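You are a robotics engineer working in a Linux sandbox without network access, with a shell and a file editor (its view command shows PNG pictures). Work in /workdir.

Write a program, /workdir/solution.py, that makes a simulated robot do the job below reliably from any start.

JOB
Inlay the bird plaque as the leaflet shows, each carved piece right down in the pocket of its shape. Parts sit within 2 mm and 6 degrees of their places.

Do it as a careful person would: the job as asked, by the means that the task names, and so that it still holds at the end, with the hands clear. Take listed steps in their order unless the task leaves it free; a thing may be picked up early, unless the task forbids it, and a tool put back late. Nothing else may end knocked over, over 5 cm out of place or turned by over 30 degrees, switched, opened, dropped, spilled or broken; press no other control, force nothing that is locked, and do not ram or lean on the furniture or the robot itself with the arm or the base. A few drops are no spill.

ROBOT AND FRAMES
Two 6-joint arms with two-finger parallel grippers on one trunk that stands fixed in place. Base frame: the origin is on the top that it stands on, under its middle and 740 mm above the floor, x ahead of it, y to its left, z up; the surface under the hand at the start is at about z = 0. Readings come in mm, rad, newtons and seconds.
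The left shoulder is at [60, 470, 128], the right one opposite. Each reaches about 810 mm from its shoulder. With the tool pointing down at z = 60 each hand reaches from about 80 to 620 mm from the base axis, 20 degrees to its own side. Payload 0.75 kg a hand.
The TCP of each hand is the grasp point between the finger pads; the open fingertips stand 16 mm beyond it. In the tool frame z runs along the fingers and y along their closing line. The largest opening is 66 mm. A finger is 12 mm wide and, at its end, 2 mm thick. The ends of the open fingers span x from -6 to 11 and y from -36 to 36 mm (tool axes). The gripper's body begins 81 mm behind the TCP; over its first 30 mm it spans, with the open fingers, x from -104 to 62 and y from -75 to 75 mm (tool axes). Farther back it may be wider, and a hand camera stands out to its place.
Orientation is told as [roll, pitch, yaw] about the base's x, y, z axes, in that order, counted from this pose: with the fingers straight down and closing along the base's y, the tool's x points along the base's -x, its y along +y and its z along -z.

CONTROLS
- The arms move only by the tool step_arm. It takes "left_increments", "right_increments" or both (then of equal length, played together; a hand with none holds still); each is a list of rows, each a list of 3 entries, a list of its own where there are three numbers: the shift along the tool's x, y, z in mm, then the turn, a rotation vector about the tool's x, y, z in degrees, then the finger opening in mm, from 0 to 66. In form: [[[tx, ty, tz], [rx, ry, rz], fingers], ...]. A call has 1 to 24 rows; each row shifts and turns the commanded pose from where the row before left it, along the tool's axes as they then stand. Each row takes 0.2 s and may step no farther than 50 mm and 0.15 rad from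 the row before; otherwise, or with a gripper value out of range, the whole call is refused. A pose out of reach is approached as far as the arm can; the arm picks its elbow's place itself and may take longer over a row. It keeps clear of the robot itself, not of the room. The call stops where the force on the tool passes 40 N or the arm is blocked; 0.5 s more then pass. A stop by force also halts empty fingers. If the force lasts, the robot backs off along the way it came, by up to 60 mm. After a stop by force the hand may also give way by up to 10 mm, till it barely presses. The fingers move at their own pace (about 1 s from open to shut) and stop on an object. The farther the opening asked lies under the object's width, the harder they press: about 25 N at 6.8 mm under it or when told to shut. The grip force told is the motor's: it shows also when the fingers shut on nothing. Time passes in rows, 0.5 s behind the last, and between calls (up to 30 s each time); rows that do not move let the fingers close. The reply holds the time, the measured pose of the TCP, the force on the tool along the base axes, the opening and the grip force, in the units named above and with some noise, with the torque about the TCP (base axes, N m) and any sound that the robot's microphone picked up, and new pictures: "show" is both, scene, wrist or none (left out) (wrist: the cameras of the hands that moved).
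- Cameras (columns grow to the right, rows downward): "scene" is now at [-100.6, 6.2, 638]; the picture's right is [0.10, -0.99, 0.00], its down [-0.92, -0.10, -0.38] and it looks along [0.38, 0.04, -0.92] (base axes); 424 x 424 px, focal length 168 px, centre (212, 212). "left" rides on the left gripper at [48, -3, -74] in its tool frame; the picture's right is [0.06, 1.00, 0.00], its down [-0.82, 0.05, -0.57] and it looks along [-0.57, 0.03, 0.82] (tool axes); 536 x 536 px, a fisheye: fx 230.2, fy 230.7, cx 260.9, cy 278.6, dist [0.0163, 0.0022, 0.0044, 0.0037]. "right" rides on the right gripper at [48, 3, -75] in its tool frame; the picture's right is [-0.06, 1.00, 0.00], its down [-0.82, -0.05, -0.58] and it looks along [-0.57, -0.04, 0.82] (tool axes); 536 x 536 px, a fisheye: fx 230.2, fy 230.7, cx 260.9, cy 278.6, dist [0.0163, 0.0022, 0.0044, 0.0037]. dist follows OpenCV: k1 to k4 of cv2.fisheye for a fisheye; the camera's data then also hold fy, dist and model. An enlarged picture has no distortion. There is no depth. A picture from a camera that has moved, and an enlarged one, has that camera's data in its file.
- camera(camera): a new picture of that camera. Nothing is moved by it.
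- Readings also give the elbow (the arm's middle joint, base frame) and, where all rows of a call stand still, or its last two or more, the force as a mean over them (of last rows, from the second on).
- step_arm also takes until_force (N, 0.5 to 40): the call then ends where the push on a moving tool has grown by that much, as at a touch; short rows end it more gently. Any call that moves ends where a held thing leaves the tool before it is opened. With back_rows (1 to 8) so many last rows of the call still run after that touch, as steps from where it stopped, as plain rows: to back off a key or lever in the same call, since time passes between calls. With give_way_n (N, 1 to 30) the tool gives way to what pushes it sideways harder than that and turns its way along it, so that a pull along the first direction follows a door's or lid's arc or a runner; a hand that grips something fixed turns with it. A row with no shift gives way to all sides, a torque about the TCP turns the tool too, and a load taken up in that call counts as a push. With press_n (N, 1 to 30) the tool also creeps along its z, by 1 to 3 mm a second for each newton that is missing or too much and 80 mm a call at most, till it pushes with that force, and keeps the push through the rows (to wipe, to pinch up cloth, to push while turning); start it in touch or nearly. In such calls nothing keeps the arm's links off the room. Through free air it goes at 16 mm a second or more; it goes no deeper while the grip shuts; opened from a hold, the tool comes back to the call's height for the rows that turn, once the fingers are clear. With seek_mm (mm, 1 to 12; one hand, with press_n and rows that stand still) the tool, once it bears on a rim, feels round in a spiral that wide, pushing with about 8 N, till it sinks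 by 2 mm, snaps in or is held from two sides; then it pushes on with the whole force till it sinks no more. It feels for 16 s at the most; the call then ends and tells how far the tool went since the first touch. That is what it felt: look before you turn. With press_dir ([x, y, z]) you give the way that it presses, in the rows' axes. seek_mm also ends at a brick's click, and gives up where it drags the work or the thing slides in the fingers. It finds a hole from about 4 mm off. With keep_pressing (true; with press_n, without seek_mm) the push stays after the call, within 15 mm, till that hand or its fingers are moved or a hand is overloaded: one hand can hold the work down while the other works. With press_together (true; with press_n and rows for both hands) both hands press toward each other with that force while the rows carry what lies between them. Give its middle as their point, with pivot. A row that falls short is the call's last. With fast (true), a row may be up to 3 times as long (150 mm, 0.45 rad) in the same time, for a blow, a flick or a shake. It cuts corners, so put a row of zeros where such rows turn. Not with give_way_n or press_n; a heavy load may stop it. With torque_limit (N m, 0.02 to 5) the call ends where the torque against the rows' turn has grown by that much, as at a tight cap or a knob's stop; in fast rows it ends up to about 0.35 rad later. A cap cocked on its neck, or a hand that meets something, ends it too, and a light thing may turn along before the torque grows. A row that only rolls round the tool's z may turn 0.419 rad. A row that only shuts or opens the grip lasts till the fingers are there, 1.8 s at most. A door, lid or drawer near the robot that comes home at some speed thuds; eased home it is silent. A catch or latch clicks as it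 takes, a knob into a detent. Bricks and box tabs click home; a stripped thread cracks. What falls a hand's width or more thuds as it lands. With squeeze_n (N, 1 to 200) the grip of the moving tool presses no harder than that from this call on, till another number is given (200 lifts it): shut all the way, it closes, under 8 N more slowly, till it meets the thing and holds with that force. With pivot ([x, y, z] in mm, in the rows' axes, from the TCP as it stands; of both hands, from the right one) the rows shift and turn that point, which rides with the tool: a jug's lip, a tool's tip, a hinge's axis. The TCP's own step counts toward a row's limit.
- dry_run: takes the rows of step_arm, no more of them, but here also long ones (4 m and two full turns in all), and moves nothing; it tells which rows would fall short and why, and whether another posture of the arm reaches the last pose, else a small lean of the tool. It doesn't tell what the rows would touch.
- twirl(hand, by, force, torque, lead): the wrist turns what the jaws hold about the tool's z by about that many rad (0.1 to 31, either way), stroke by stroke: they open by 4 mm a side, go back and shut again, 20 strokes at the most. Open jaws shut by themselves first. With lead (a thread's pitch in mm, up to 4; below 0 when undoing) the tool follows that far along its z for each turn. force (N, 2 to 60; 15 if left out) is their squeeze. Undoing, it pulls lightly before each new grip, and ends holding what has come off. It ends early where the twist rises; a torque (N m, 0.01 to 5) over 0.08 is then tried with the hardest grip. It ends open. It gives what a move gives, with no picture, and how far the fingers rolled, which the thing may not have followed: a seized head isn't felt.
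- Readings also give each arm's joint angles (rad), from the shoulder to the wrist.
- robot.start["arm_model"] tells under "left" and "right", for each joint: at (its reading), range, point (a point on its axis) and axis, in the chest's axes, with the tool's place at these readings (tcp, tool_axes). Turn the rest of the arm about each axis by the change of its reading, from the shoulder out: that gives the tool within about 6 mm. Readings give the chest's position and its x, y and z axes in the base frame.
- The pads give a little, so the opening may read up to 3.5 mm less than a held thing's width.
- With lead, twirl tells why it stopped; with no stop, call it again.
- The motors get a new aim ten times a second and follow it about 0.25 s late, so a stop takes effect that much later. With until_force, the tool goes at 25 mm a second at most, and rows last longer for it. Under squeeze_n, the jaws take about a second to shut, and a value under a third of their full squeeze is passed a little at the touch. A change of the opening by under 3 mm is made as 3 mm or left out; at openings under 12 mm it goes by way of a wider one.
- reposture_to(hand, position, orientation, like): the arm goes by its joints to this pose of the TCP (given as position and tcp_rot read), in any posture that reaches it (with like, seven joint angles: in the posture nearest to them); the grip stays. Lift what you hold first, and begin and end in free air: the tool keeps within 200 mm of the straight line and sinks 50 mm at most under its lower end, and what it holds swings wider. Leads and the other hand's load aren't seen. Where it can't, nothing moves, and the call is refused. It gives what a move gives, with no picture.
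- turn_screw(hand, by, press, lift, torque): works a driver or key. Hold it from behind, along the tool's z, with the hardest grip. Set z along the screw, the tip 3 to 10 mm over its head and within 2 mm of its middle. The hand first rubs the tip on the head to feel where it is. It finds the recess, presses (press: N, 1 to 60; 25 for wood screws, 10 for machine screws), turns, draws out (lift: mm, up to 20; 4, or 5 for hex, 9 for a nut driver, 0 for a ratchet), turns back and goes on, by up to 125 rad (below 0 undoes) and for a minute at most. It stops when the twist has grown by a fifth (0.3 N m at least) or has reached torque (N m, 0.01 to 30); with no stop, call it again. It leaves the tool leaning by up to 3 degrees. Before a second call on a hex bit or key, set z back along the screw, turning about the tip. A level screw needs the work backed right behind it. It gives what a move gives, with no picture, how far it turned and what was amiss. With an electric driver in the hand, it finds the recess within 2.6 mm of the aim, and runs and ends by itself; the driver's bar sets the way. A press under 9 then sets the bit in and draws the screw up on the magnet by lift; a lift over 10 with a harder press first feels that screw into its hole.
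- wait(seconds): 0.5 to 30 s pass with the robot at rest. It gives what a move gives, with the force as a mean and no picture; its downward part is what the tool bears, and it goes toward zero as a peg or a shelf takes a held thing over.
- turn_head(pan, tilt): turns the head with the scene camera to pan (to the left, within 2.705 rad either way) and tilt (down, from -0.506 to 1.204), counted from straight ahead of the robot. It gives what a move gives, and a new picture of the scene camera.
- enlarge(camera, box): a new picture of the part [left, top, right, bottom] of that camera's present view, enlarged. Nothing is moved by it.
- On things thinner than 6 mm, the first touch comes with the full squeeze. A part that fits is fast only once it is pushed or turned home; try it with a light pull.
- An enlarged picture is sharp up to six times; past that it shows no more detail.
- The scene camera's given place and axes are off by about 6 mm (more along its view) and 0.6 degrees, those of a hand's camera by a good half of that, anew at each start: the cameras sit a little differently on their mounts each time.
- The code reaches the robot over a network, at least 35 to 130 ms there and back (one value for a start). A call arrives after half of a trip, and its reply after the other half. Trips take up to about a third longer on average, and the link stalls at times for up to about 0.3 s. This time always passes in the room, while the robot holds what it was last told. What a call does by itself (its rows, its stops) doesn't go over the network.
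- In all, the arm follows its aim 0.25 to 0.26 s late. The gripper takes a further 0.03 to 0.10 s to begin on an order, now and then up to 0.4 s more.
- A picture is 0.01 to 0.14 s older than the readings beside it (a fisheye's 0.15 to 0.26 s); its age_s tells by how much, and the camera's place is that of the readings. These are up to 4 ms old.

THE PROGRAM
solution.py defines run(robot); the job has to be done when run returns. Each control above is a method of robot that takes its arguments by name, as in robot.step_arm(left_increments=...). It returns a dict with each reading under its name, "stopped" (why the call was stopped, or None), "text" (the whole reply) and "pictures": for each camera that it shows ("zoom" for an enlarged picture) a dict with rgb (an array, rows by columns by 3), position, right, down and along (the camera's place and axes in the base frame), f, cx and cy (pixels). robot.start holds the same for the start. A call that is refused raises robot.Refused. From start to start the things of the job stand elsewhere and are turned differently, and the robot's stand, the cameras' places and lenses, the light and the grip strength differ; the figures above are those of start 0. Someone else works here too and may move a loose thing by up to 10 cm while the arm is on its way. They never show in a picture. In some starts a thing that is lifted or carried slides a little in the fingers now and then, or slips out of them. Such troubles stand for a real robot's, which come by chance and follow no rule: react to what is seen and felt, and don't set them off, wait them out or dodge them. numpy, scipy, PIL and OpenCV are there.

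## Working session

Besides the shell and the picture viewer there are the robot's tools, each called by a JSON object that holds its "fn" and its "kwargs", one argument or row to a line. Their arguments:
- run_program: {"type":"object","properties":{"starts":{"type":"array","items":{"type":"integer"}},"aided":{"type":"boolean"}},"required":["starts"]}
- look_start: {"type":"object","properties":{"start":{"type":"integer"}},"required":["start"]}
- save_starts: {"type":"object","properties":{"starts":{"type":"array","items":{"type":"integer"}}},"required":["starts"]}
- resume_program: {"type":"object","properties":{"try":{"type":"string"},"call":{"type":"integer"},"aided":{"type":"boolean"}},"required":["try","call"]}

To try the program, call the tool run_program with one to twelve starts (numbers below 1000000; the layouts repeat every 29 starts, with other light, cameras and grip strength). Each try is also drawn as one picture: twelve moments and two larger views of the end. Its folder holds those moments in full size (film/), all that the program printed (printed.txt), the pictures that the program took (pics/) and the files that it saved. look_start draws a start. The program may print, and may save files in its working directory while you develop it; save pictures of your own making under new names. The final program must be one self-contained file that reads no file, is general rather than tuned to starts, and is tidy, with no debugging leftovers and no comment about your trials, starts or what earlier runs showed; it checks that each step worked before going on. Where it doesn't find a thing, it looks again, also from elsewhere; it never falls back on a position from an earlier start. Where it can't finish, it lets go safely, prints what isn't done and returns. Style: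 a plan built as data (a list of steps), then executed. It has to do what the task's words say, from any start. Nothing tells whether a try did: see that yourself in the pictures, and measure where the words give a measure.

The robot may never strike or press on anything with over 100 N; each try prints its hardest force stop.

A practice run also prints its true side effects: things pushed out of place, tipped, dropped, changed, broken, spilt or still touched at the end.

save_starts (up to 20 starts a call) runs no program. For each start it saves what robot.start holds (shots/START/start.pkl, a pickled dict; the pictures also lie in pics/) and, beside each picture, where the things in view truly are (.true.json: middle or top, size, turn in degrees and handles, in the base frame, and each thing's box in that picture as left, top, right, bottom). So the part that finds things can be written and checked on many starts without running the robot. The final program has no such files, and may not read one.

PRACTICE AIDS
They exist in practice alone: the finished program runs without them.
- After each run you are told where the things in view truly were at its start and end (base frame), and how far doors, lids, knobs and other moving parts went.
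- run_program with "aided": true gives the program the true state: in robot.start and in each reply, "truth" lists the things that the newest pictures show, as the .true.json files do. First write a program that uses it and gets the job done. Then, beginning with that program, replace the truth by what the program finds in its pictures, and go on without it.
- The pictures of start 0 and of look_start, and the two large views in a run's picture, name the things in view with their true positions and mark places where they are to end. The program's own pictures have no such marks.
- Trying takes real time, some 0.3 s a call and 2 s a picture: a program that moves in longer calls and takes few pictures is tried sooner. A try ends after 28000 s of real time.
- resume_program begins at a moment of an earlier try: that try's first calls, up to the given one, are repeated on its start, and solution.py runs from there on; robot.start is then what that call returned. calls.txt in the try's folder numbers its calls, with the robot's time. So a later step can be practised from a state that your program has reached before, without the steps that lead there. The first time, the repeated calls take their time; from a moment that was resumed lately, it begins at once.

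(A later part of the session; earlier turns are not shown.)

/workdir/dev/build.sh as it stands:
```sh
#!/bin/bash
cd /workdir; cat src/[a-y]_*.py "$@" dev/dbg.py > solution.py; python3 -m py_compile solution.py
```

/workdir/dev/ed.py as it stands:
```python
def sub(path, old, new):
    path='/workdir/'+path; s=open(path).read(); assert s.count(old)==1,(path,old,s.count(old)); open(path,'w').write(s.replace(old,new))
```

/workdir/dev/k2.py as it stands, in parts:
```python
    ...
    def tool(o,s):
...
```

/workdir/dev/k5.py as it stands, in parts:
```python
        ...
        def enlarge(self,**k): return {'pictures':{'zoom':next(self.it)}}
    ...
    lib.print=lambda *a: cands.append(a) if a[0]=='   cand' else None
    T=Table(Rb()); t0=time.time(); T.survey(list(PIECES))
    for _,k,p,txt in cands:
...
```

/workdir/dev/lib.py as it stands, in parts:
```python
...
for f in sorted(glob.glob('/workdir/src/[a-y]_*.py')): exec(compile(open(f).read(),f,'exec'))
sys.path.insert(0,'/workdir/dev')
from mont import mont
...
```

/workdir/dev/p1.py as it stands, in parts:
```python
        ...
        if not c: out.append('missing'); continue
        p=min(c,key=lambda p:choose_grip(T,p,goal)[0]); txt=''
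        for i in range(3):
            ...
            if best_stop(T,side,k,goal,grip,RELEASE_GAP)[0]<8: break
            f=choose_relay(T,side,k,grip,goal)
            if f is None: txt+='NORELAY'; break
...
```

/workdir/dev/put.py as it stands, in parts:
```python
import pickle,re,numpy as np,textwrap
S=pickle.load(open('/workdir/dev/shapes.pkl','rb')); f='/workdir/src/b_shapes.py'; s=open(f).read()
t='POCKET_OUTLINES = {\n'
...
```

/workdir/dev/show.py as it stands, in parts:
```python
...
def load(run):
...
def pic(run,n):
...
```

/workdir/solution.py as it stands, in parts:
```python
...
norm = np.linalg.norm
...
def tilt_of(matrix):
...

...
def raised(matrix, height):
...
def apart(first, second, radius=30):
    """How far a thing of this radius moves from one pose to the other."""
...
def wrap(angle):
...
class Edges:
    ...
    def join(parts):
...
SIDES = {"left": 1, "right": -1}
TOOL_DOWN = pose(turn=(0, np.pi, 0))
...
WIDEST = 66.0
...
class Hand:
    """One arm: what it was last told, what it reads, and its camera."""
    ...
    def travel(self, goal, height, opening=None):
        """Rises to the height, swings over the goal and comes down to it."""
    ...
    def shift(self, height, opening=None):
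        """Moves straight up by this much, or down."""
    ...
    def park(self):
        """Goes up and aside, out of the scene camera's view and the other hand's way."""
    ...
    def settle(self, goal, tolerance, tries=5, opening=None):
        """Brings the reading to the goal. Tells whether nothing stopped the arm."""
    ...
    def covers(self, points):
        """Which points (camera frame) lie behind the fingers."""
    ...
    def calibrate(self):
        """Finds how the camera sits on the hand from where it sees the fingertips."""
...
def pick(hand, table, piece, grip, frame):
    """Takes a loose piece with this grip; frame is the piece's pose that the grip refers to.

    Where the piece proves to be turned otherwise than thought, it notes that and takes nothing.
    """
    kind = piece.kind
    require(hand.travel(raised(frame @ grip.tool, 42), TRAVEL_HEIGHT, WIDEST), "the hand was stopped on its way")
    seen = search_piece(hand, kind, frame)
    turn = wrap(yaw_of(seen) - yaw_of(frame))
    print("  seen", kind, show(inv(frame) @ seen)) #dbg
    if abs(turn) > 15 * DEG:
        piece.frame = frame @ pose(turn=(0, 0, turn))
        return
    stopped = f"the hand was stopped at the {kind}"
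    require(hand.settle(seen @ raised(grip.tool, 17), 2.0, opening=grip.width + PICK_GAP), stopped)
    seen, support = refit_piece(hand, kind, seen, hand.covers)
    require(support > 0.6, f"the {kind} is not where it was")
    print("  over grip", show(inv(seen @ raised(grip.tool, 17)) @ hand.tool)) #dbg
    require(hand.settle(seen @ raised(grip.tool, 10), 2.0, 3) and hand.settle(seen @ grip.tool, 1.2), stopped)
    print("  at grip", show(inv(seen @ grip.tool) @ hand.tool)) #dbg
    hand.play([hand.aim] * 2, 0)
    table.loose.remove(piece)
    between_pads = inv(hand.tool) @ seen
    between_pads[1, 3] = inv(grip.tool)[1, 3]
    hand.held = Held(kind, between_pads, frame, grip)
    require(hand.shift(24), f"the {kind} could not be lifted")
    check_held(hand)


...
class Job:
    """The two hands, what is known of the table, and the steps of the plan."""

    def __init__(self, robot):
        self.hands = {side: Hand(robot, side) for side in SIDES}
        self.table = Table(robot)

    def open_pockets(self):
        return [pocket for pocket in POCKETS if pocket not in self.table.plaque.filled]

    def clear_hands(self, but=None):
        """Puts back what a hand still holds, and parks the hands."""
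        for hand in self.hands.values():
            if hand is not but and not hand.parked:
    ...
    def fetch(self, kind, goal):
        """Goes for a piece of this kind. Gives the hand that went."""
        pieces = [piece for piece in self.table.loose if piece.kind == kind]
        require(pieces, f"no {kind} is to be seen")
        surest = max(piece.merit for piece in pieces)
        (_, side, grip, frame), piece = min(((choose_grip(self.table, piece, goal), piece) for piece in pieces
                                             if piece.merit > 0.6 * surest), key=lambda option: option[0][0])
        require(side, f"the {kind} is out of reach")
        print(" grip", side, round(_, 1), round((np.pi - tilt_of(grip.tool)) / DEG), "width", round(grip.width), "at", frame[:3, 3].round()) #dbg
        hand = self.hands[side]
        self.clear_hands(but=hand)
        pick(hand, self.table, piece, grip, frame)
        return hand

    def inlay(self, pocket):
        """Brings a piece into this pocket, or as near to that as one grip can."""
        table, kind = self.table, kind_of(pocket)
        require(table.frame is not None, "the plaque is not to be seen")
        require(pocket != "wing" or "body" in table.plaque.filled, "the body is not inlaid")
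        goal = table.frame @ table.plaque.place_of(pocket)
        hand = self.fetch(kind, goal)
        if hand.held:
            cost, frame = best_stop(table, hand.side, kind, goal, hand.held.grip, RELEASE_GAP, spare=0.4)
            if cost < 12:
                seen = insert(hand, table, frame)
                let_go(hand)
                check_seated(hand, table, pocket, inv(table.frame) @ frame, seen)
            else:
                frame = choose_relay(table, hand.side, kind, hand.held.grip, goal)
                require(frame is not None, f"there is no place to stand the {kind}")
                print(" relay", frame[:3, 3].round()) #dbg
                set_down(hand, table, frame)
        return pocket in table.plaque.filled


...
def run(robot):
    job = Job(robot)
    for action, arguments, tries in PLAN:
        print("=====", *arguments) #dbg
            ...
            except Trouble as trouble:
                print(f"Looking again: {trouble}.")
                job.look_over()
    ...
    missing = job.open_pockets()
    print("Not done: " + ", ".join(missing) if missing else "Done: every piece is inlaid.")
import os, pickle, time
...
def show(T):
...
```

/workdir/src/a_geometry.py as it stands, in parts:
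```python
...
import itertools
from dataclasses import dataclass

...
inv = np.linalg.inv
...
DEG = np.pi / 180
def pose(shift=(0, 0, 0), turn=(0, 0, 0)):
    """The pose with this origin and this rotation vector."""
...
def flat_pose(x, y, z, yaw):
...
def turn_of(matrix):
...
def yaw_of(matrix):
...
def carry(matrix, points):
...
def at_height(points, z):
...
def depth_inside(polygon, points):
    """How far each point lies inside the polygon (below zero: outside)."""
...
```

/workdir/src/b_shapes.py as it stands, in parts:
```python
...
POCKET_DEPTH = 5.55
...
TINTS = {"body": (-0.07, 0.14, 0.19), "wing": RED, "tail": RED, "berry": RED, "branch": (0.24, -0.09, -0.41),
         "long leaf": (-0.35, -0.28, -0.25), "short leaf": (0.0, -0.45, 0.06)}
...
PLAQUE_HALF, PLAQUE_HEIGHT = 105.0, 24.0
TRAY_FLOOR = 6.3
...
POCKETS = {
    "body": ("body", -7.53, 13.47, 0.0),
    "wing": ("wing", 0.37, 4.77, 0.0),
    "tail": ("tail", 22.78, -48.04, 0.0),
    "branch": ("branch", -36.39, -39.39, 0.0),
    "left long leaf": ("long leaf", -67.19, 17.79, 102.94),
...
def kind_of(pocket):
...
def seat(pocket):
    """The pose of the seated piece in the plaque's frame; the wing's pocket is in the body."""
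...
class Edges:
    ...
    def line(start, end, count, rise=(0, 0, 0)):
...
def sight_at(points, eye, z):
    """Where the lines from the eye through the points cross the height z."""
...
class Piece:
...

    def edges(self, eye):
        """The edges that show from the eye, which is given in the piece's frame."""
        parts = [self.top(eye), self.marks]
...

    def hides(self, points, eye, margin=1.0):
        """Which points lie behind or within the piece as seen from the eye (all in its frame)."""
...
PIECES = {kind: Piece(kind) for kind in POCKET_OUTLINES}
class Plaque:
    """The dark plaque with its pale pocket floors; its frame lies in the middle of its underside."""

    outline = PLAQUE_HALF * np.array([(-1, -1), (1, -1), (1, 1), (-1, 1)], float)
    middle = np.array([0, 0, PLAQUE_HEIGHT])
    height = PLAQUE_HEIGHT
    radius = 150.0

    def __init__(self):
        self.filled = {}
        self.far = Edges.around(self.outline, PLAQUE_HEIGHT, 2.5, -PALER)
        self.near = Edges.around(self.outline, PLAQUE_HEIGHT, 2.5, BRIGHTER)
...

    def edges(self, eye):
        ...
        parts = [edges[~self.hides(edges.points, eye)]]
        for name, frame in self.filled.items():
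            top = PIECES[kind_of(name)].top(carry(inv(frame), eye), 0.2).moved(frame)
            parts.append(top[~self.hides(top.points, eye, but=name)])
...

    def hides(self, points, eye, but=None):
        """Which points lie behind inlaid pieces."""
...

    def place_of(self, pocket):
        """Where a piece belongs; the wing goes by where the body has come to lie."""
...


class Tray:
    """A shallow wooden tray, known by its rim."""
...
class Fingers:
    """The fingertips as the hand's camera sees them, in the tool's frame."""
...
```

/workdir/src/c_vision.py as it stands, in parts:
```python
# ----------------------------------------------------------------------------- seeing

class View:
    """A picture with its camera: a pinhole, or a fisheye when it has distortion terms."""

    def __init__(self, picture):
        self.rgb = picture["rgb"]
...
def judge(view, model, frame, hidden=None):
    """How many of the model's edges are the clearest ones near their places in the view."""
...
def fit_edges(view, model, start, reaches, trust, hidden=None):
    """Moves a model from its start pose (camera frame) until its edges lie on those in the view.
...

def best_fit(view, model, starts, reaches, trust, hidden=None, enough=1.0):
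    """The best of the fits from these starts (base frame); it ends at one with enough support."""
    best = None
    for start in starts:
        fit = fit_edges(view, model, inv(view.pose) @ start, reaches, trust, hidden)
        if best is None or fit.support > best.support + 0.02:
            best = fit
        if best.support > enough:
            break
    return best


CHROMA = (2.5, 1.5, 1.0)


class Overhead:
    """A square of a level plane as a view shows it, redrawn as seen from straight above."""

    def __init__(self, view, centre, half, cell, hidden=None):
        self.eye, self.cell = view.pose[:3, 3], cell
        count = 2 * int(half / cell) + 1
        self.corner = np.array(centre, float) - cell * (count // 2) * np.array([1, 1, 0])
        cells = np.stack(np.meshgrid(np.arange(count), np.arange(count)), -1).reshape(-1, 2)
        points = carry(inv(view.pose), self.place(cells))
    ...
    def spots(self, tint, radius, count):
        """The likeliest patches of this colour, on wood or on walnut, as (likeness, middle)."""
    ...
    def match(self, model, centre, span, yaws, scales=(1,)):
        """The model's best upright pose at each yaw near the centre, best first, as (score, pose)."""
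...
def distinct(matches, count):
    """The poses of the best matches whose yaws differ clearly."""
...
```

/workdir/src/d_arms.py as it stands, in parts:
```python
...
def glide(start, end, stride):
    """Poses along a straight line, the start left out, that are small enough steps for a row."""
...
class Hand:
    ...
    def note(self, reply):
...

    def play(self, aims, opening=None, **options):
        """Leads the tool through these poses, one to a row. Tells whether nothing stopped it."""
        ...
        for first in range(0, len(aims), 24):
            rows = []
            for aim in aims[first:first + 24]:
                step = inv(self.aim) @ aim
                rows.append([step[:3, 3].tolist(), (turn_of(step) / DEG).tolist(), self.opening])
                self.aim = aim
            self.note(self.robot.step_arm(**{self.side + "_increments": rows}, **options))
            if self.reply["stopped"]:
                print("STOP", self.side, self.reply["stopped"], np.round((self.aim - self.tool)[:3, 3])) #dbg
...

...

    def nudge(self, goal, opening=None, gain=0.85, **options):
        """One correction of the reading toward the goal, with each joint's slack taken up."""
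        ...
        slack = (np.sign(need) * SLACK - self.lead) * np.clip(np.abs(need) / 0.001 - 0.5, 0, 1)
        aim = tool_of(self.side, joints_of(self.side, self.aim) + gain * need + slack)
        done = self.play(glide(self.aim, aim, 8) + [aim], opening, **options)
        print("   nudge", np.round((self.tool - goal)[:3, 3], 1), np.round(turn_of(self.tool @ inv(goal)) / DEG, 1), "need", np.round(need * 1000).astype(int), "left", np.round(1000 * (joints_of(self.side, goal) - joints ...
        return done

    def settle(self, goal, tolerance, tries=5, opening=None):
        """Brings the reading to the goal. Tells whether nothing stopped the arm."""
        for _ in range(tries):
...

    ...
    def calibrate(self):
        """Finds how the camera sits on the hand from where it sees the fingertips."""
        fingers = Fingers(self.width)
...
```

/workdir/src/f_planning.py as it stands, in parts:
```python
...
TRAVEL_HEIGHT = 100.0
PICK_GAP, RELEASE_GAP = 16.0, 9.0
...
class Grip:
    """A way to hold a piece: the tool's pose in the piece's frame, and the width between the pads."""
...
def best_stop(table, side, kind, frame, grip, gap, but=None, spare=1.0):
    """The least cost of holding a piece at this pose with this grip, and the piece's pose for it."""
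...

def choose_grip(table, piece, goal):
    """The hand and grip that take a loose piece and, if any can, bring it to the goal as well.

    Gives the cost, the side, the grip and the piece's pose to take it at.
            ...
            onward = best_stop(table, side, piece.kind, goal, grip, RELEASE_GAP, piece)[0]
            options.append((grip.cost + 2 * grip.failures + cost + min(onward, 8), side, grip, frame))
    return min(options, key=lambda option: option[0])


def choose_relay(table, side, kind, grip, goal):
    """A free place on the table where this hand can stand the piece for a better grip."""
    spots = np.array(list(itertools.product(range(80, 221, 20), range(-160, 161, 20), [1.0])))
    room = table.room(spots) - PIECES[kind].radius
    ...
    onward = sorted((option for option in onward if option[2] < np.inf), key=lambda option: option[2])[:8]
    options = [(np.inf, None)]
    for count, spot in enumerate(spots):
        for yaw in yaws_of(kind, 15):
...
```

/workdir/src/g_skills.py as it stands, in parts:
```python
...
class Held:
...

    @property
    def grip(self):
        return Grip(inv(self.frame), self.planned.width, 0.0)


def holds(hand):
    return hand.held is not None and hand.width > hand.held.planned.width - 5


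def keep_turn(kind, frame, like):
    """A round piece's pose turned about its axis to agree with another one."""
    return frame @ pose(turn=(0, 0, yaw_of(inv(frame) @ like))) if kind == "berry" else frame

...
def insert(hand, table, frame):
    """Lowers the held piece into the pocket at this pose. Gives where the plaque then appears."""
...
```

```bash
cd /workdir && cp -r src /tmp/src_before && python3 - <<'EOF'
import sys; sys.path.insert(0,'dev')
from ed import sub
b='src/b_shapes.py'
sub(b,'''    """The dark plaque with its pale pocket floors; its frame lies in the middle of its underside."""
''','''    """The dark plaque with its pale pocket floors; its frame lies in the middle of its underside.

    filled gives the pose of the piece in each pocket that has one; doubtful names those
    of them whose piece has yet to be seen right down.
    """
''')
sub(b,"        self.filled = {}\n","        self.filled, self.doubtful = {}, set()\n")
sub(b,'''    def edges(self, eye):
        """The border, the rims''','''    @property
    def inlaid(self):
        return {name: frame for name, frame in self.filled.items() if name not in self.doubtful}

    def empty(self, pocket):
        """Notes that this pocket has no piece; the wing's pocket goes with the body."""
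        for name in (pocket, "wing") if pocket == "body" else (pocket,):
            self.filled.pop(name, None)
            self.doubtful.discard(name)

    def edges(self, eye):
        """The border, the rims''')
sub(b,'''        for name, frame in self.filled.items():
            top = PIECES''','''        for name, frame in self.inlaid.items():
            top = PIECES''')
sub(b,'''    def place_of(self, pocket):''','''    def cover(self, pocket, frame):
        """Tells which points of a pocket's piece are sunk or behind others, with the plaque at this pose.

        The pose and the points are in a camera's frame.
        """
        into, rim = inv(frame), seat(pocket)[2, 3] + POCKET_DEPTH + 0.7
        return lambda points: (carry(into, points)[:, 2] < rim) | self.hides(carry(into, points), into[:3, 3], pocket)

    def place_of(self, pocket):''')
c='src/c_vision.py'
s=open(c).read(); a=s.index('def best_fit'); e=s.index('CHROMA =')
s=s[:a]+'''def best_fit(view, model, starts, reaches, trust, hidden=None, enough=1.0):
    """The best of the fits from these starts (base frame). It ends at one with enough support."""
    best = None
    for start in starts:
        fit = fit_edges(view, model, inv(view.pose) @ start, reaches, trust, hidden)
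        if best is None or fit.support > best.support + 0.01:
            best = fit
        if best.support > enough:
            break
    return best


def improve(view, model, fit, reaches, trust, hidden):
    """A fit that does not convince is tried again from all round it."""
    if fit.support > CONVINCING:
        return fit
    steps = [pose(sign * reaches[0] * axis) for axis in np.eye(3) for sign in (1, -1)]
    steps += [flat_pose(0, 0, 0, sign * reaches[0] / model.radius) for sign in (1, -1)]
    other = best_fit(view, model, [view.pose @ fit.pose @ step for step in steps], reaches, trust, hidden, CONVINCING)
    return other if other.support > fit.support + 0.03 else fit


'''+s[e:]
s=s.replace("CHROMA = (2.5, 1.5, 1.0)\n\n\n","").replace("# ----------------------------------------------------------------------------- seeing\n","# ----------------------------------------------------------------------------- seeing\n\nCHROMA = (2.5, 1.5, 1.0)\nCONVINCING = 0.82\n\n")
open(c,'w').write(s)

d='src/d_arms.py'
sub(d,'''            rows = []
            for aim in aims[first:first + 24]:
                step = inv(self.aim) @ aim
                rows.append([step[:3, 3].tolist(), (turn_of(step) / DEG).tolist(), self.opening])
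                self.aim = aim
            self.note(self.robot.step_arm(**{self.side + "_increments": rows}, **options))
''','''            path = [self.aim] + aims[first:first + 24]
            steps = [inv(start) @ end for start, end in zip(path, path[1:])]
            rows = [[step[:3, 3].tolist(), (turn_of(step) / DEG).tolist(), self.opening] for step in steps]
            self.note(self.robot.step_arm(**{self.side + "_increments": rows}))
            self.aim = path[-1]
''')
sub(d,"def play(self, aims, opening=None, **options):","def play(self, aims, opening=None):")
sub(d,"def nudge(self, goal, opening=None, gain=0.85, **options):","def nudge(self, goal, opening=None):")
sub(d,"+ gain * need + slack)","+ 0.85 * need + slack)")
sub(d,'''        done = self.play(glide(self.aim, aim, 8) + [aim], opening, **options)
''','''        return self.play(glide(self.aim, aim, 8) + [aim], opening)
''')
s=open(d).read(); a=s.index('        print("   nudge"'); e=s.index('\n    def settle'); s=s[:a]+s[e:]; open(d,'w').write(s)
sub(d,'''        """Finds how the camera sits on the hand from where it sees the fingertips."""''','''        """Finds how the camera sits on the hand from where it sees the fingertips. Tells whether it did."""''')
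EOF
cat > src/e_table.py <<'EOF'
# ----------------------------------------------------------------------------- what lies on the table

SURVEY_TILES = ((280, 290), (310, 20), (290, -260))
UPRIGHT = (5, 5, 5, 0.01, 0.01, 0.2)
LEANING = (5, 5, 5, 0.06, 0.06, 0.2)


@dataclass(eq=False)
class Loose:
    """A piece that lies about: its pose in the base frame, and how sure the sighting was."""
    kind: str
    frame: np.ndarray
    merit: float = 1.0


def yaws_of(kind, step):
    return [0.0] if kind == "berry" else np.arange(0, 360, step) * DEG


def slid(frame, eye, model, z):
    """The pose moved along the line of sight until the model's foot is at this height."""
    top = sight_at(carry(frame, [(0, 0, model.height)]), eye, z + model.height)[0]
    return flat_pose(*top[:2], z, yaw_of(frame))


def footprint(frame, model):
    return carry(frame, at_height(model.outline, 0))[:, :2]


class Table:
    """The plaque, the trays and the loose pieces as they were last seen."""

    def __init__(self, robot):
        self.robot = robot
        self.lens = View(robot.start["pictures"]["scene"])
        self.plaque = Plaque()
        self.frame = None
        self.trays, self.loose, self.mistaken = [], [], []

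    def look(self, point, half):
        box = self.lens.box(carry(inv(self.lens.pose), point), half)
        return View(self.robot.enlarge(camera="scene", box=box)["pictures"]["zoom"])

    def survey(self):
        """Looks the table over with the scene camera."""
        views = [self.look((*tile, 20), 245) for tile in SURVEY_TILES]
        self.trays = [self.find_tray(views[index], SURVEY_TILES[index]) for index in (0, 2)]
        self.frame, self.loose = None, []
        self.find_plaque(views[1], SURVEY_TILES[1], UPRIGHT)
        if self.frame is not None and self.plaque.inlaid:
            self.check_inlaid()
        self.admit([piece for view, tile in zip(views, SURVEY_TILES)
                    for piece in self.find_pieces(view, tile, UPRIGHT)])

    def missing(self):
        """How many pieces of each kind the empty pockets need beyond those known to lie about."""
        needed = Counter(kind_of(pocket) for pocket in POCKETS if pocket not in self.plaque.filled)
        return needed - Counter(piece.kind for piece in self.loose)

    def admit(self, sightings):
        """Takes the surest sightings that do not overlap, as many as there are pieces missing."""
        for piece in sorted(sightings, key=lambda piece: -piece.merit):
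            middle = piece.frame[None, :2, 3]
            taken = [footprint(frame, model) for frame, model in self.pieces()]
            taken += [footprint(other.frame, PIECES[other.kind]) for other in self.mistaken
                      if other.kind == piece.kind and piece.merit < 0.25]
            if self.missing()[piece.kind] and all(depth_inside(outline, middle)[0] < -3 for outline in taken):
                self.loose.append(piece)
        print("survey", None if self.frame is None else (self.frame[:2, 3].round(), round(yaw_of(self.frame) / DEG)), [t[:2, 3].round() for t in self.trays], [(p.kind, p.frame[:3, 3].round().tolist(), round(float(p.merit), 2)) for p in self.loose], self.missing()) #dbg

    def find_plaque(self, view, tile, trust, hidden=None):
        centre = np.array([*tile, PLAQUE_HEIGHT])
        overhead = Overhead(view, centre, 300, 3, hidden)
        matches = overhead.match(self.plaque, centre, 180, np.arange(0, 360, 3) * DEG)
        fit = best_fit(view, self.plaque, distinct(matches, 4), (6, 3, 1.5), trust, hidden)
        note("survey", view, self.plaque, fit, hidden) #dbg
        if fit.support > 0.55:
            self.frame = slid(view.pose @ fit.pose, view.pose[:3, 3], self.plaque, 0)

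    def check_inlaid(self):
        """Marks as doubtful the pockets whose pieces no longer show where they were left."""
        view = self.look(carry(self.frame, Plaque.middle), 150)
        fit = best_fit(view, self.plaque, [self.frame], (6, 3, 1.5, 1), UPRIGHT)
        note("inlaid", view, self.plaque, fit) #dbg
        for pocket, frame in self.plaque.inlaid.items():
            shown = judge(view, PIECES[kind_of(pocket)], fit.pose @ frame, self.plaque.cover(pocket, fit.pose))
            print("  inlaid", pocket, round(shown.support, 2), shown.count) #dbg
            if shown.support < 0.6:
                self.plaque.doubtful.add(pocket)

    @staticmethod
    def find_tray(view, tile):
        centre = np.array([*tile, Tray.height])
        return Overhead(view, centre, 300, 3).match(Tray(), centre, 150, np.arange(-30, 31, 2) * DEG)[0][1]

    def find_pieces(self, view, tile, trust, hidden=None):
        overhead = Overhead(view, (*tile, 23), 240, 1.25, hidden)
        for kind in self.missing():
            model = PIECES[kind]
            for likeness, spot in overhead.spots(TINTS[kind], min(model.radius, 25), 12):
                matches = overhead.match(model, spot, 0.4 * model.radius + 3, yaws_of(kind, 10))
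                if matches[0][0] > 0.4:
                    fit = best_fit(view, model, distinct(matches, 2), (3, 1.5), trust, hidden)
                    if fit.support > 0.7:
                        frame = self.grounded(view.pose @ fit.pose, view.pose[:3, 3], model)
                        print('   cand', kind, frame[:3, 3].round(), '%.2f %.2f %.2f' % (fit.support, matches[0][0], likeness)) #dbg
                        yield Loose(kind, frame, fit.support ** 2 * matches[0][0] * likeness ** 0.5)

    def grounded(self, frame, eye, model):
        """A piece's pose, slid along the line of sight onto whatever it stands on."""
        grounds = [(tray, Tray, TRAY_FLOOR) for tray in self.trays]
        if self.frame is not None:
            grounds.insert(0, (self.frame, Plaque, PLAQUE_HEIGHT))
        for ground, shape, z in grounds:
            resting = slid(frame, eye, model, z)
            if depth_inside(footprint(ground, shape), resting[None, :2, 3])[0] > 0:
                return resting
        return slid(frame, eye, model, 0)

    def on_plaque(self, frame):
        return depth_inside(footprint(self.frame, Plaque), frame[None, :2, 3])[0] > 0

    def pieces(self, but=None, doubtful=True):
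        """The pose and the model of every piece, loose or in a pocket."""
        sunk = {} if self.frame is None else self.plaque.filled if doubtful else self.plaque.inlaid
        return ([(self.frame @ frame, PIECES[kind_of(pocket)]) for pocket, frame in sunk.items()]
                + [(piece.frame, PIECES[piece.kind]) for piece in self.loose if piece is not but])

    def room(self, points, but=None):
        """How far each point (base frame) is from whatever reaches up to its height."""
        room = np.full(len(points), 200.0)
        for frame, model in [(self.frame, self.plaque)] + self.pieces(but, doubtful=False):
            low = points[:, 2] < frame[2, 3] + model.height - 0.3
            if low.any():
                room[low] = np.minimum(room[low], -depth_inside(footprint(frame, model), points[low]))
        for tray in self.trays:
            to_rim = np.abs(depth_inside(footprint(tray, Tray), points) - 2.5) - 3
            room = np.where(points[:, 2] < Tray.height + 1, np.minimum(room, to_rim), room)
        return room

EOF
sed -i 's/^from dataclasses import dataclass/from collections import Counter\nfrom dataclasses import dataclass/' src/a_geometry.py
cat > dev/q5.py <<'EOF'
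"""search views: support of each distinct yaw"""
from lib import *
from show import load,pic
for run in sys.argv[1:]:
    C,N,P=load(run); seen={}
    for i,n in enumerate(N):
        if not n['what'].startswith('search') or 'berry' in n['what']: continue
        kind=n['what'][7:]; seen[kind]=seen.get(kind,0)+1
        if seen[kind]>(2 if 'leaf' not in kind else 7): continue
        k=int(n['tag'].split('_')[0]); v=View(pic(run,k)); v.pose=n['cam']; model=PIECES[kind]; h=next(m['hand'] for m in N[i:] if m['hand'])
        hid=lambda Q:Fingers(66).hides(carry(h['camera'],Q),h['camera'][:3,3])
        T=v.pose@n['pose']; out=[]
        for turn in (0,np.pi):
            c=model.outline.mean(0)
            f=fit_edges(v,model,n['pose']@flat_pose(0,0,0,turn),(3,1.5,.8,.5),(5,.06),hid); f=improve(v,model,f,(4,2,1,.5),(5,.06),hid); out.append(f.support)
        print(run[4:],k,kind,'%.2f'%n['support'],np.array(out))
EOF
python3 dev/q5.py 014_start2 014_start5 014_start9 014_start19 | awk '{printf "%s | ", $0; if (NR%3==0) print ""}'
```

```text
start2 11 body 0.95 [0.94 0.29] | start2 45 wing 0.96 [0.97 0.44] | start2 103 tail 0.94 [0.9  0.61] | 
start2 144 tail 0.83 [0.92 0.55] | start2 565 branch 0.87 [0.86 0.57] | start2 801 branch 0.76 [0.87 0.6 ] | 
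start2 1132 long leaf 0.90 [0.88 0.65] | start2 1171 long leaf 0.90 [0.87 0.59] | start2 1212 long leaf 0.84 [0.88 0.71] | 
start2 1261 long leaf 0.96 [0.97 0.66] | start2 1304 long leaf 0.88 [0.94 0.64] | start2 1352 long leaf 0.83 [0.87 0.63] | 
start2 1400 long leaf 0.89 [0.89 0.68] | start2 1652 short leaf 0.90 [0.92 0.6 ] | start2 1688 short leaf 0.93 [0.94 0.61] | 
start2 1749 short leaf 0.80 [0.81 0.55] | start2 1784 short leaf 0.88 [0.86 0.6 ] | start2 1831 short leaf 0.86 [0.84 0.61] | 
start2 1881 short leaf 0.83 [0.82 0.53] | start2 1922 short leaf 0.85 [0.81 0.5 ] | start5 11 body 0.91 [0.9  0.38] | 
start5 46 wing 1.00 [0.99 0.42] | start5 92 tail 0.88 [0.89 0.55] | start5 135 tail 0.76 [0.93 0.53] | 
start5 471 branch 0.55 [0.57 0.47] | start5 478 branch 0.85 [0.93 0.51] | start5 920 long leaf 0.88 [0.85 0.63] | 
start5 969 long leaf 0.97 [0.97 0.61] | start5 1011 long leaf 0.99 [0.99 0.62] | start5 1056 long leaf 0.97 [0.96 0.66] | 
start5 1106 long leaf 0.92 [0.91 0.62] | start5 1147 long leaf 0.97 [0.96 0.66] | start5 1189 long leaf 0.99 [0.99 0.64] | 
start5 1692 short leaf 0.94 [0.95 0.61] | start5 1738 short leaf 0.99 [0.99 0.56] | start5 1740 short leaf 0.97 [0.96 0.57] | 
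start5 1785 short leaf 0.95 [0.95 0.55] | start5 1787 short leaf 0.93 [0.95 0.52] | start5 1832 short leaf 0.95 [0.99 0.53] | 
start5 1873 short leaf 0.94 [0.95 0.58] | start9 11 body 0.98 [0.96 0.28] | start9 51 wing 0.97 [0.97 0.44] | 
start9 102 tail 0.91 [0.95 0.51] | start9 141 tail 0.80 [0.96 0.54] | start9 436 branch 0.89 [0.89 0.57] | 
start9 505 branch 0.92 [0.96 0.59] | start9 1001 long leaf 0.95 [0.96 0.71] | start9 1030 long leaf 0.90 [0.89 0.64] | 
start9 1067 long leaf 0.95 [0.95 0.69] | start9 1116 long leaf 0.96 [0.95 0.71] | start9 1148 long leaf 0.86 [0.95 0.66] | 
start9 1175 long leaf 0.83 [0.83 0.65] | start9 1203 long leaf 0.92 [0.89 0.62] | start9 1482 short leaf 0.97 [0.98 0.61] | 
start9 1510 short leaf 0.94 [0.94 0.54] | start9 1559 short leaf 0.96 [0.97 0.64] | start9 1588 short leaf 0.94 [0.94 0.54] | 
start9 1652 short leaf 0.95 [0.91 0.55] | start9 1691 short leaf 0.94 [0.96 0.59] | start9 1731 short leaf 0.89 [0.9  0.53] | 
start19 12 body 0.99 [0.99 0.26] | start19 57 wing 0.95 [0.94 0.37] | start19 97 tail 0.96 [0.97 0.52] | 
start19 181 branch 0.91 [0.93 0.39] | start19 405 branch 0.80 [0.9  0.39] | start19 871 long leaf 0.90 [0.84 0.65] | 
start19 905 long leaf 0.94 [0.92 0.64] | start19 938 long leaf 0.93 [0.86 0.59] | start19 976 long leaf 0.88 [0.89 0.66] | 
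start19 1017 long leaf 0.83 [0.98 0.59] | start19 1019 long leaf 0.81 [0.96 0.62] | start19 1054 long leaf 0.99 [0.99 0.63] | 
start19 1593 short leaf 0.99 [0.99 0.51] | start19 1700 short leaf 0.89 [0.92 0.52] | start19 1743 short leaf 0.91 [0.88 0.57] | 
start19 1780 short leaf 0.96 [0.95 0.55] | 
```

```bash
cd /workdir && cat > src/g_skills.py <<'EOF'
# ----------------------------------------------------------------------------- what a hand does
# A hand's readings are off by an amount that changes only slowly with its posture. So a thing is
# taken to be where the hand's camera sees it from the pose that is read, and the hand is steered
# by its readings to that place.

SCALES = (0.88, 0.94, 1.0, 1.06, 1.12)
HOVER = 42.0
# Where to aim beside the pocket's apparent place, try by try, along and across the fingers' pads.
FEELERS = ((0, 0), (0, 0), (0.8, 0), (-0.8, 0), (0, 0.7), (0, -0.7), (1.5, 0), (-1.5, 0))


class Trouble(Exception):
    """A step did not work out."""


def require(condition, problem):
    if not condition:
        raise Trouble(problem)


@dataclass
class Held:
    """A piece between the fingers: its pose in the tool's frame, and where and how it was taken."""
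    kind: str
    frame: np.ndarray
    origin: np.ndarray
    planned: Grip

    @property
    def grip(self):
        return Grip(inv(self.frame), self.planned.width, 0.0)


def holds(hand):
    return hand.held is not None and hand.width > hand.held.planned.width - 5


def keep_turn(kind, frame, like):
    """A round piece's pose turned about its axis to agree with another one."""
    return frame @ pose(turn=(0, 0, yaw_of(inv(frame) @ like))) if kind == "berry" else frame


def search_piece(hand, kind, guess):
    """The pose of a piece that stands within some centimetres of the guess, at any yaw, or None."""
    model = PIECES[kind]
    top = carry(guess, (0, 0, model.height))
    view = hand.look(top, model.radius + 38)
    overhead = Overhead(view, top, model.radius + 50, 0.8, hand.covers)
    matches = overhead.match(model, top, 34, yaws_of(kind, 7.5), SCALES)
    fit = best_fit(view, model, distinct(matches, 3), (3, 1.5, 0.8, 0.5), (5, 0.06), hand.covers)
    if fit.support < CONVINCING:
        turned = fit_edges(view, model, fit.pose @ flat_pose(0, 0, 0, np.pi), (3, 1.5), (5, 0.06), hand.covers)
        fit = max((improve(view, model, start, (7, 3, 1.5, 0.8, 0.5), (5, 0.06), hand.covers)
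                   for start in (fit, turned)), key=lambda fit: fit.support)
    note("search " + kind, view, model, fit, hand.covers, hand) #dbg
    return keep_turn(kind, view.pose @ fit.pose, guess) if fit.support > 0.68 else None


def refit_piece(hand, kind, guess, hidden, tilt=0.06):
    """Looks closely at a piece that is within some millimetres and degrees of the guess.

    Gives its pose and the share of its edges that the picture bears out.
    """
    model = PIECES[kind]
    view = hand.look(carry(guess, model.middle), model.radius + 9)
    trust = (3, 3, 3, tilt, tilt, 0.15)
    fit = fit_edges(view, model, inv(view.pose) @ guess, (2.5, 1.2, 0.7, 0.5), trust, hidden)
    fit = improve(view, model, fit, (4, 2.5, 1.2, 0.7, 0.5), trust, hidden)
    note("refit " + kind, view, model, fit, hidden, hand) #dbg
    return keep_turn(kind, view.pose @ fit.pose, guess), fit.support


def check_held(hand):
    """Measures anew how the piece sits between the fingers."""
    held = hand.held
    require(holds(hand), f"the {held.kind} is not between the fingers")
    frame, support = refit_piece(hand, held.kind, hand.tool @ held.frame, hand.covers, 0.15)
    require(support > 0.5, f"the {held.kind} does not show between the fingers")
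    print("  held", held.kind, round(support, 2), "moved", show(inv(held.frame) @ inv(hand.tool) @ frame), "width", hand.width, round(held.planned.width, 1)) #dbg
    held.frame = inv(hand.tool) @ frame


def sight_plaque(hand, plaque, guess, rough=False):
    """Where the plaque appears to this hand. A rough guess may be off by centimetres."""
    view, trust = hand.look(), (10, 0.08)

    def hidden(points):
        covered = hand.covers(points)
        if hand.held:
            into = inv(hand.held.frame) @ hand.camera
            covered |= PIECES[hand.held.kind].hides(carry(into, points), into[:3, 3], 1.5)
        return covered

    fit = fit_edges(view, plaque, inv(view.pose) @ guess, (3, 1.5, 1), trust, hidden)
    if rough or fit.support < 0.7:
        top = carry(guess, plaque.middle)
        yaws = yaw_of(guess) + np.arange(-12, 13, 1.5) * DEG
        matches = Overhead(view, top, 200, 2, hidden).match(plaque, top, 45, yaws, SCALES)
        starts = [view.pose @ fit.pose] + [frame for _, frame in matches[:7]]
        fit = best_fit(view, plaque, starts, (6, 3, 1.5, 1), trust, hidden, CONVINCING)
        fit = improve(view, plaque, fit, (5, 3, 1.5, 1), trust, hidden)
    note("plaque", view, plaque, fit, hidden, hand) #dbg
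    require(fit.support > 0.6 and fit.count > 50, "the plaque is not where it was")
    return view.pose @ fit.pose


def pick(hand, table, piece, grip, frame):
    """Takes a loose piece with this grip; frame is the piece's pose that the grip refers to.

    Where the piece proves to be turned otherwise than thought, it notes that and takes nothing.
    """
    kind = piece.kind
    require(hand.travel(raised(frame @ grip.tool, HOVER), TRAVEL_HEIGHT, WIDEST), "the hand was stopped on its way")
    seen = search_piece(hand, kind, frame)
    if seen is None:
        table.mistaken.append(piece)
        grip.failures += 1
        raise Trouble(f"the {kind} is not where it was")
    turn = wrap(yaw_of(seen) - yaw_of(frame))
    print("  seen", kind, show(inv(frame) @ seen)) #dbg
    if abs(turn) > 15 * DEG:
        piece.frame = frame @ pose(turn=(0, 0, turn))
        return
    stopped = f"the hand was stopped at the {kind}"
    require(hand.settle(seen @ raised(grip.tool, 19), 2.0, opening=grip.width + PICK_GAP), stopped)
    seen, support = refit_piece(hand, kind, seen, hand.covers)
    require(support > 0.6, f"the {kind} is not where it was")
    print("  over grip", show(inv(seen @ raised(grip.tool, 19)) @ hand.tool)) #dbg
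    require(hand.settle(seen @ raised(grip.tool, 12), 2.0, 3) and hand.settle(seen @ grip.tool, 1.2), stopped)
    print("  at grip", show(inv(seen @ grip.tool) @ hand.tool)) #dbg
    hand.play([hand.aim] * 2, 0)
    table.loose = [other for other in table.loose if other is not piece]
    between_pads = inv(hand.tool) @ seen
    between_pads[1, 3] = inv(grip.tool)[1, 3]
    hand.held = Held(kind, between_pads, seen, grip)
    require(hand.shift(24), f"the {kind} could not be lifted")


def let_go(hand):
    """Opens the fingers a little, draws them up clear of the piece and opens them wide."""
    hand.play([hand.aim] * 2, hand.width + RELEASE_GAP)
    hand.held = None
    clear = raised(hand.tool, 20)
    hand.nudge(raised(hand.tool, 8))
    hand.settle(clear, 3.0, 3)
    hand.play([hand.aim], WIDEST)


def set_down(hand, table, frame, doubt):
    """Stands the held piece at this pose, whose height is known to within the doubt.

    The arm is soft enough to be aimed that much too low.
    """
    kind = hand.held.kind
    goal = frame @ inv(hand.held.frame)
    require(hand.travel(raised(goal, 35), TRAVEL_HEIGHT) and hand.settle(raised(goal, doubt + 6), 2.0, 4),
            f"the hand was stopped with the {kind}")
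    for height in np.arange(doubt + 3, -doubt - 1, -3):
        require(hand.nudge(raised(goal, max(height, hand.tool[2, 3] - goal[2, 3] - 3))),
                f"the hand was stopped with the {kind}")
    print("  set down", show(inv(goal) @ hand.tool)) #dbg
    let_go(hand)
    table.loose.append(Loose(kind, flat_pose(*frame[:3, 3], yaw_of(frame))))


def insert(hand, table, frame):
    """Lowers the held piece into the pocket at this pose. Gives where the plaque then appears."""
    held = hand.held
    place = inv(table.frame) @ frame
    stopped = f"the hand was stopped with the {held.kind}"
    goal = frame @ inv(held.frame)
    require(hand.travel(raised(goal, max(HOVER, TRAVEL_HEIGHT - 10 - goal[2, 3])), TRAVEL_HEIGHT), stopped)
    check_held(hand)
    seen = sight_plaque(hand, table.plaque, table.frame, rough=True)
    print("  plaque seen", show(inv(table.frame @ place) @ seen @ place)) #dbg
    require(hand.settle(seen @ place @ raised(inv(held.frame), 26), 2.0, 2), stopped)
    seen = sight_plaque(hand, table.plaque, seen)
    for feeler in FEELERS:
        require(hand.settle(seen @ place @ raised(inv(held.frame), 12), 1.5, 3), stopped)
        check_held(hand)
        aside = pose((held.frame[:3, :3].T @ (*feeler, 0)) * (1, 1, 0))
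        seen, height = lower(hand, table.plaque, seen, place @ aside)
        if height < POCKET_DEPTH - 2.5:
            return seen
        require(height < POCKET_DEPTH + 4, f"something is in the {held.kind}'s way")
    held.planned.failures += 1
    raise Trouble(f"the {held.kind} does not go into its pocket")


def lower(hand, plaque, seen, place):
    """One try at the pocket, in short steps, each made only when the piece is in line.

    Gives where the plaque appears, and how high the piece has remained over the pocket's floor.
    """
    model = PIECES[hand.held.kind]
    foot = at_height(model.outline, 0)
    lowest, idle = np.inf, 0
    for step in range(24):
        require(holds(hand), f"the {model.kind} is not between the fingers")
        if step % 3 == 0:
            seen = sight_plaque(hand, plaque, seen)
        off = inv(seen @ place) @ hand.tool @ hand.held.frame
        height = off[2, 3]
        astray = norm((carry(off, foot) - foot)[:, :2], axis=1).max()
        print("  lower", step, show(off), "astray %.2f" % astray, idle) #dbg
        if height < lowest - 0.4:
            lowest, idle = height, 0
        if height < 0.7 or idle > 3:
            break
        if height < POCKET_DEPTH - 3:
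            aim = flat_pose(*off[:2, 3], max(height - 2, -0.7), yaw_of(off))
        elif astray < 0.6 + 0.03 * step or height < POCKET_DEPTH - 1.5:
            aim = pose((0, 0, height - 2))
        else:
            aim = pose((0, 0, max(POCKET_DEPTH + 1, height - 3)))
        idle += height - aim[2, 3] > 1.3
        require(hand.nudge(seen @ place @ aim @ inv(hand.held.frame)), f"the hand was stopped with the {model.kind}")
    return seen, height


def check_seated(hand, plaque, pocket, seen):
    """Looks at the piece in a doubtful pocket, and lifts the doubt if it is right down.

    Gives where the piece appears, or None if it does not show.
    """
    model, place = PIECES[kind_of(pocket)], plaque.place_of(pocket)
    seen = sight_plaque(hand, plaque, seen)
    camera = hand.tool @ hand.camera
    cover = plaque.cover(pocket, inv(camera) @ seen)
    found, support = refit_piece(hand, model.kind, seen @ place, lambda points: cover(points) | hand.covers(points))
    frame = inv(seen) @ found
    off = inv(place) @ frame
    print("RESULT", pocket, show(off), round(support, 2), "t", hand.reply["clock"]) #dbg
    if support < 0.68:
        return None
    resting = slid(frame, carry(inv(seen), camera[:3, 3]), model, place[2, 3])
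    if abs(off[2, 3]) < 2.3 and tilt_of(off) < 4 * DEG and apart(resting, place, model.radius) < 2.2:
        plaque.filled[pocket] = resting
        plaque.doubtful.discard(pocket)
    return found

EOF
cat > src/h_job.py <<'EOF'
# ----------------------------------------------------------------------------- the job

# Where each hand looks from, in turn, for what the scene camera has missed.
LOOKOUTS = {"left": ((250, 300), (250, 60), (170, 200)), "right": ((250, -280), (250, -40), (170, -180))}


class Job:
    """The two hands, what is known of the table, and the steps of the plan.

    Each step makes one try and tells whether it is done; it raises Trouble where
    things are not as they were seen.
    """

    def __init__(self, robot):
        self.hands = {side: Hand(robot, side) for side in SIDES}
        self.table = Table(robot)
        self.plaque = self.table.plaque
        self.relays = Counter()

    def prepare(self):
        """Learns how the cameras sit on the hands, and where things are."""
        self.clear_hands()
        calibrated = [any(hand.shift(height) and hand.calibrate() for height in (0, -60, -60))
                      for hand in self.hands.values()]
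        self.look_over()
        return all(calibrated) and self.table.frame is not None

    def look_over(self):
        self.clear_hands()
        self.table.survey()
        return self.table.frame is not None

    def inlay(self, pocket):
        """Brings a piece into this pocket, or as near to that as one grip can."""
        if pocket in self.plaque.inlaid:
            return True
        kind = kind_of(pocket)
        if self.table.frame is None or not self.candidates(kind) and pocket not in self.plaque.filled:
            self.look_from_elsewhere(kind)
        require(self.table.frame is not None, "the plaque is not to be seen")
        require(pocket != "wing" or "body" in self.plaque.inlaid, "the body is not inlaid")
        goal = self.table.frame @ self.plaque.place_of(pocket)
        piece = self.inspect(pocket, goal) if pocket in self.plaque.filled else self.select(pocket, goal)
        if pocket not in self.plaque.inlaid:
            hand = self.fetch(piece, pocket, goal)
            self.plaque.empty(pocket)
            check_held(hand)
            self.deliver(hand, pocket, goal)
        return pocket in self.plaque.inlaid

    def clear_hands(self, but=None):
        """Puts down what a hand still holds, and parks the hands."""
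        for hand in self.hands.values():
            if hand is not but and not hand.parked:
                if holds(hand):
                    self.put_back(hand)
                hand.held = None
                hand.park()

    def put_back(self, hand):
        """Stands the held piece where it came from, or on the table if that was on the plaque."""
        held = hand.held
        try:
            aside = self.table.on_plaque(held.origin) and choose_relay(self.table, hand.side, held, held.origin)
            set_down(hand, self.table, *((aside[0], 9) if aside else (held.origin, 3)))
        except Trouble:
            let_go(hand)

    def candidates(self, kind):
        return [piece for piece in self.table.loose if piece.kind == kind]

    def look_from_elsewhere(self, kind):
        """Searches with the hands' cameras for the plaque, or for a piece of this kind."""
        table = self.table
        for side, places in LOOKOUTS.items():
            hand = self.hands[side]
            self.clear_hands(but=hand)
            for x, y in places:
                require(hand.travel(flat_pose(x, y, 190, 0) @ TOOL_DOWN, 190, WIDEST), "the hand was stopped")
                view, tile = hand.look(), (x + 20, y)
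                if table.frame is None:
                    table.find_plaque(view, tile, LEANING, hand.covers)
                table.admit(list(table.find_pieces(view, tile, LEANING, hand.covers)))
                if table.frame is not None and self.candidates(kind):
                    return

    def detour(self, pocket):
        """What it costs to stand a piece down on its way; this rises each time that it is done."""
        return 8 * 3 ** self.relays[pocket]

    def select(self, pocket, goal):
        """The loose piece to take next: one in the pocket's way, or else the handiest of its kind."""
        kind = kind_of(pocket)
        for piece in self.table.loose:
            gap = -depth_inside(footprint(goal, PIECES[kind]), footprint(piece.frame, PIECES[piece.kind])).max()
            if gap < 4 and piece.merit > 0.25 and self.table.on_plaque(piece.frame):
                return piece
        pieces = self.candidates(kind)
        require(pieces, f"no {kind} is to be seen")
        surest = max(piece.merit for piece in pieces)
        return min((piece for piece in pieces if piece.merit > min(0.3, 0.6 * surest)),
                   key=lambda piece: choose_grip(self.table, piece, goal, self.detour(pocket))[0]
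                   - 5 * self.table.on_plaque(piece.frame))

    def choose(self, piece, pocket, goal):
        """A hand for this piece, with the other out of its way, the grip and the pose to take it at."""
        cost, side, grip, frame = choose_grip(self.table, piece, goal, self.detour(pocket))
        require(cost < np.inf, f"the {piece.kind} is out of reach")
        print(" grip", side, round(cost, 1), round((np.pi - tilt_of(grip.tool)) / DEG), "width", round(grip.width), "at", frame[:3, 3].round()) #dbg
        self.clear_hands(but=self.hands[side])
        return self.hands[side], grip, frame

    def inspect(self, pocket, goal):
        """Takes a fresh look at a doubtful pocket. Gives the piece that is there."""
        kind = kind_of(pocket)
        hand, grip, frame = self.choose(Loose(kind, goal), pocket, goal)
        require(hand.travel(raised(frame @ grip.tool, HOVER), TRAVEL_HEIGHT, WIDEST), "the hand was stopped")
        seen = sight_plaque(hand, self.plaque, self.table.frame, rough=True)
        frame = seen @ inv(self.table.frame) @ frame
        require(hand.settle(frame @ raised(grip.tool, 28), 3.0, 3), "the hand was stopped")
        found = check_seated(hand, self.plaque, pocket, seen)
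        if found is None:
            found = search_piece(hand, kind, frame)
        if found is None:
            self.plaque.empty(pocket)
            raise Trouble(f"the {kind} is not in its pocket")
        found = self.table.frame @ inv(seen) @ found
        return Loose(kind, flat_pose(*found[:3, 3], yaw_of(found)))

    def fetch(self, piece, pocket, goal):
        """Takes the piece. Gives the hand that has it."""
        for _ in range(3):
            hand, grip, frame = self.choose(piece, pocket, goal)
            pick(hand, self.table, piece, grip, frame)
            if hand.held:
                return hand
        raise Trouble(f"it is not clear how the {piece.kind} lies")

    def deliver(self, hand, pocket, goal):
        """Puts the held piece into the pocket, or where it can be taken with a better grip."""
        held = hand.held
        cost, frame = best_stop(self.table, hand.side, held.kind, goal, held.grip, RELEASE_GAP, spare=0.4)
        if held.kind == kind_of(pocket) and cost < self.detour(pocket) + 4:
            seen = insert(hand, self.table, frame)
            let_go(hand)
            self.plaque.filled[pocket] = self.plaque.place_of(pocket)
            self.plaque.doubtful.add(pocket)
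            check_seated(hand, self.plaque, pocket, seen)
        else:
            self.relays[pocket] += 1
            aside = choose_relay(self.table, hand.side, held, goal)
            require(aside, f"there is no place to stand the {held.kind}")
            print(" relay", aside[0][:3, 3].round()) #dbg
            set_down(hand, self.table, aside[0], 9)


# Each step: what to do, to which pocket, and how often to try. The pockets are taken in the leaflet's
# order; then the plaque is looked over, and whatever is not in order is done again.
PLAN = ([(Job.prepare, (), 2)]
        + [(Job.inlay, (pocket,), 10) for pocket in POCKETS]
        + [(Job.look_over, (), 2)]
        + [(Job.inlay, (pocket,), 4) for pocket in POCKETS])


def run(robot):
    job = Job(robot)
    for action, arguments, tries in PLAN:
        print("=====", *arguments) #dbg
        for _ in range(tries):
            try:
                if action(job, *arguments):
                    break
            except (Trouble, robot.Refused) as trouble:
                print(f"Looking again: {trouble}.")
                job.look_over()
    job.clear_hands()
    missing = [pocket for pocket in POCKETS if pocket not in job.plaque.inlaid]
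    print("Not done: " + ", ".join(missing) if missing else "Done: every piece is inlaid.")
EOF
python3 - <<'EOF'
import sys; sys.path.insert(0,'/workdir/dev')
from ed import sub
f='src/f_planning.py'
sub(f,'def choose_grip(table, piece, goal):','def choose_grip(table, piece, goal, detour):')
sub(f,'''if any can, bring it to the goal as well.
''','''unless the detour is cheaper, bring it to the goal.
''')
sub(f,"min(onward, 8)","min(onward, detour)")
sub(f,'''def choose_relay(table, side, kind, grip, goal):
    """A free place on the table where this hand can stand the piece for a better grip."""
''','''def choose_relay(table, side, held, goal):
    """Free places on the table where this hand can stand the held piece for a better grip, the best first."""
    kind, grip = held.kind, held.grip
''')
s=open('/workdir/'+f).read(); a=s.index('    options = [(np.inf, None)]\n    for count, spot'); 
s=s[:a]+'''    options = []
    for count, spot in enumerate(spots):
        for yaw in yaws_of(kind, 15):
            cost, frame = best_stop(table, side, kind, flat_pose(*spot[:2], 0, yaw), grip, RELEASE_GAP)
            if cost < np.inf:
                later = [rest + best_stop(table, other, kind, frame, next_grip, PICK_GAP)[0]
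                         for other, next_grip, rest in onward]
                options.append((cost + min(later + [30]), frame))
        if any(cost < 3 + count for cost, _ in options):
            break
    return [frame for _, frame in sorted(options, key=lambda option: option[0])]

'''
open('/workdir/'+f,'w').write(s)
EOF
sed -i 's/choose_grip(T,p,goal)/choose_grip(T,p,goal,8)/g; s/f=choose_relay(T,side,k,grip,goal)/f=(choose_relay(T,side,Held(k,inv(grip.tool),None,grip),goal) or [None])[0]/' dev/p1.py
sed -i 's/T.survey(list(PIECES))/T.survey()/' dev/k5.py; sed -i 's/^lib.print.*//; $ a def note(*a,**k): pass' dev/lib.py
python3 dev/p1.py 9 19 2; python3 dev/k5.py 011_start10 014_start9 | cut -c1-200; dev/build.sh; python3 -m pyflakes solution.py 2>&1 | head
```

```text
body [(np.float64(3.2), 118, array([-2. , -1.1]), np.float64(43.8))]
wing [(np.float64(5.5), 112, array([0.2, 0.1]), np.float64(24.8)), (np.float64(4.3), 6, array([-0.2,  1.9]), np.float64(51.0))]
tail [(np.float64(3.4), 110, array([-0.5, -0.2]), np.float64(18.2)), (np.float64(2.6), 172, array([0.2, 1.1]), np.float64(28.8))]
branch [(np.float64(10.7), 172, array([-0. , -0.3]), np.float64(15.1))]
long leaf [(np.float64(7.2), 10, array([-0.1,  0.3]), np.float64(20.6)), (np.float64(3.7), 166, array([-0. , -0.1]), np.float64(21.5))]
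short leaf [(np.float64(6.9), 22, array([-0.1,  0.2]), np.float64(24.7)), (np.float64(3.6), 166, array([-0.1, -0.3]), np.float64(24.2)), (np.float64(-0.1), 128, array([-4.2,  4.4]), np.float64(27.8))]
berry [(np.float64(5.0), 12, array([0., 0.]), np.float64(18.0)), (np.float64(5.0), 102, array([0., 0.]), np.float64(18.0)), (np.float64(5.0), 78, array([0., 0.]), np.float64(18.0))]
9 l10:0 l10:-0 l0:-0 l0:-1 r0:7>l0:-1 r20:2 r0:-1 r0:7>l0:0 r10:-0 r20:2 l20:1 l10:-0 4s
19 l0:0 l0:-0 l0:1 l10:-1 r20:1 r0:7>l0:-1 r0:7>l10:-0 r20:2 r30:3 r0:-1 l0:-1 l10:-0 4s
2 l0:1 l10:-0 l0:1 l0:-1 r20:2 r20:1 r0:-1 r30:3 r0:-0 r10:1 l20:1 l30:2 2s
011_start10 5.3s 12 missing []
014_start9 4.7s 12 missing []
body true n 3 min [0.81 0.49 0.58] min prod 0.33 false 0 []
wing true n 3 min [0.98 0.61 0.72] min prod 0.53 false 0 []
tail true n 4 min [0.95 0.73 0.72] min prod 0.59 false 2 [([0.71, 0.61, 0.8], 10, 6), ([0.73, 0.48, 0.5], 9, 6)]
branch true n 2 min [1.   0.68 0.41] min prod 0.44 false 2 [([0.82, 0.43, 0.2], 9, 6), ([0.73, 0.46, 0.21], 10, 24)]
long leaf true n 8 min [0.95 0.74 0.56] min prod 0.54 false 0 []
short leaf true n 8 min [0.91 0.72 0.63] min prod 0.54 false 0 []
berry true n 6 min [0.98 0.78 0.85] min prod 0.72 false 2 [([0.75, 0.52, 0.96], 9, 6), ([0.72, 0.53, 0.95], 9, 6)]
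python3.13: No module named pyflakes
```

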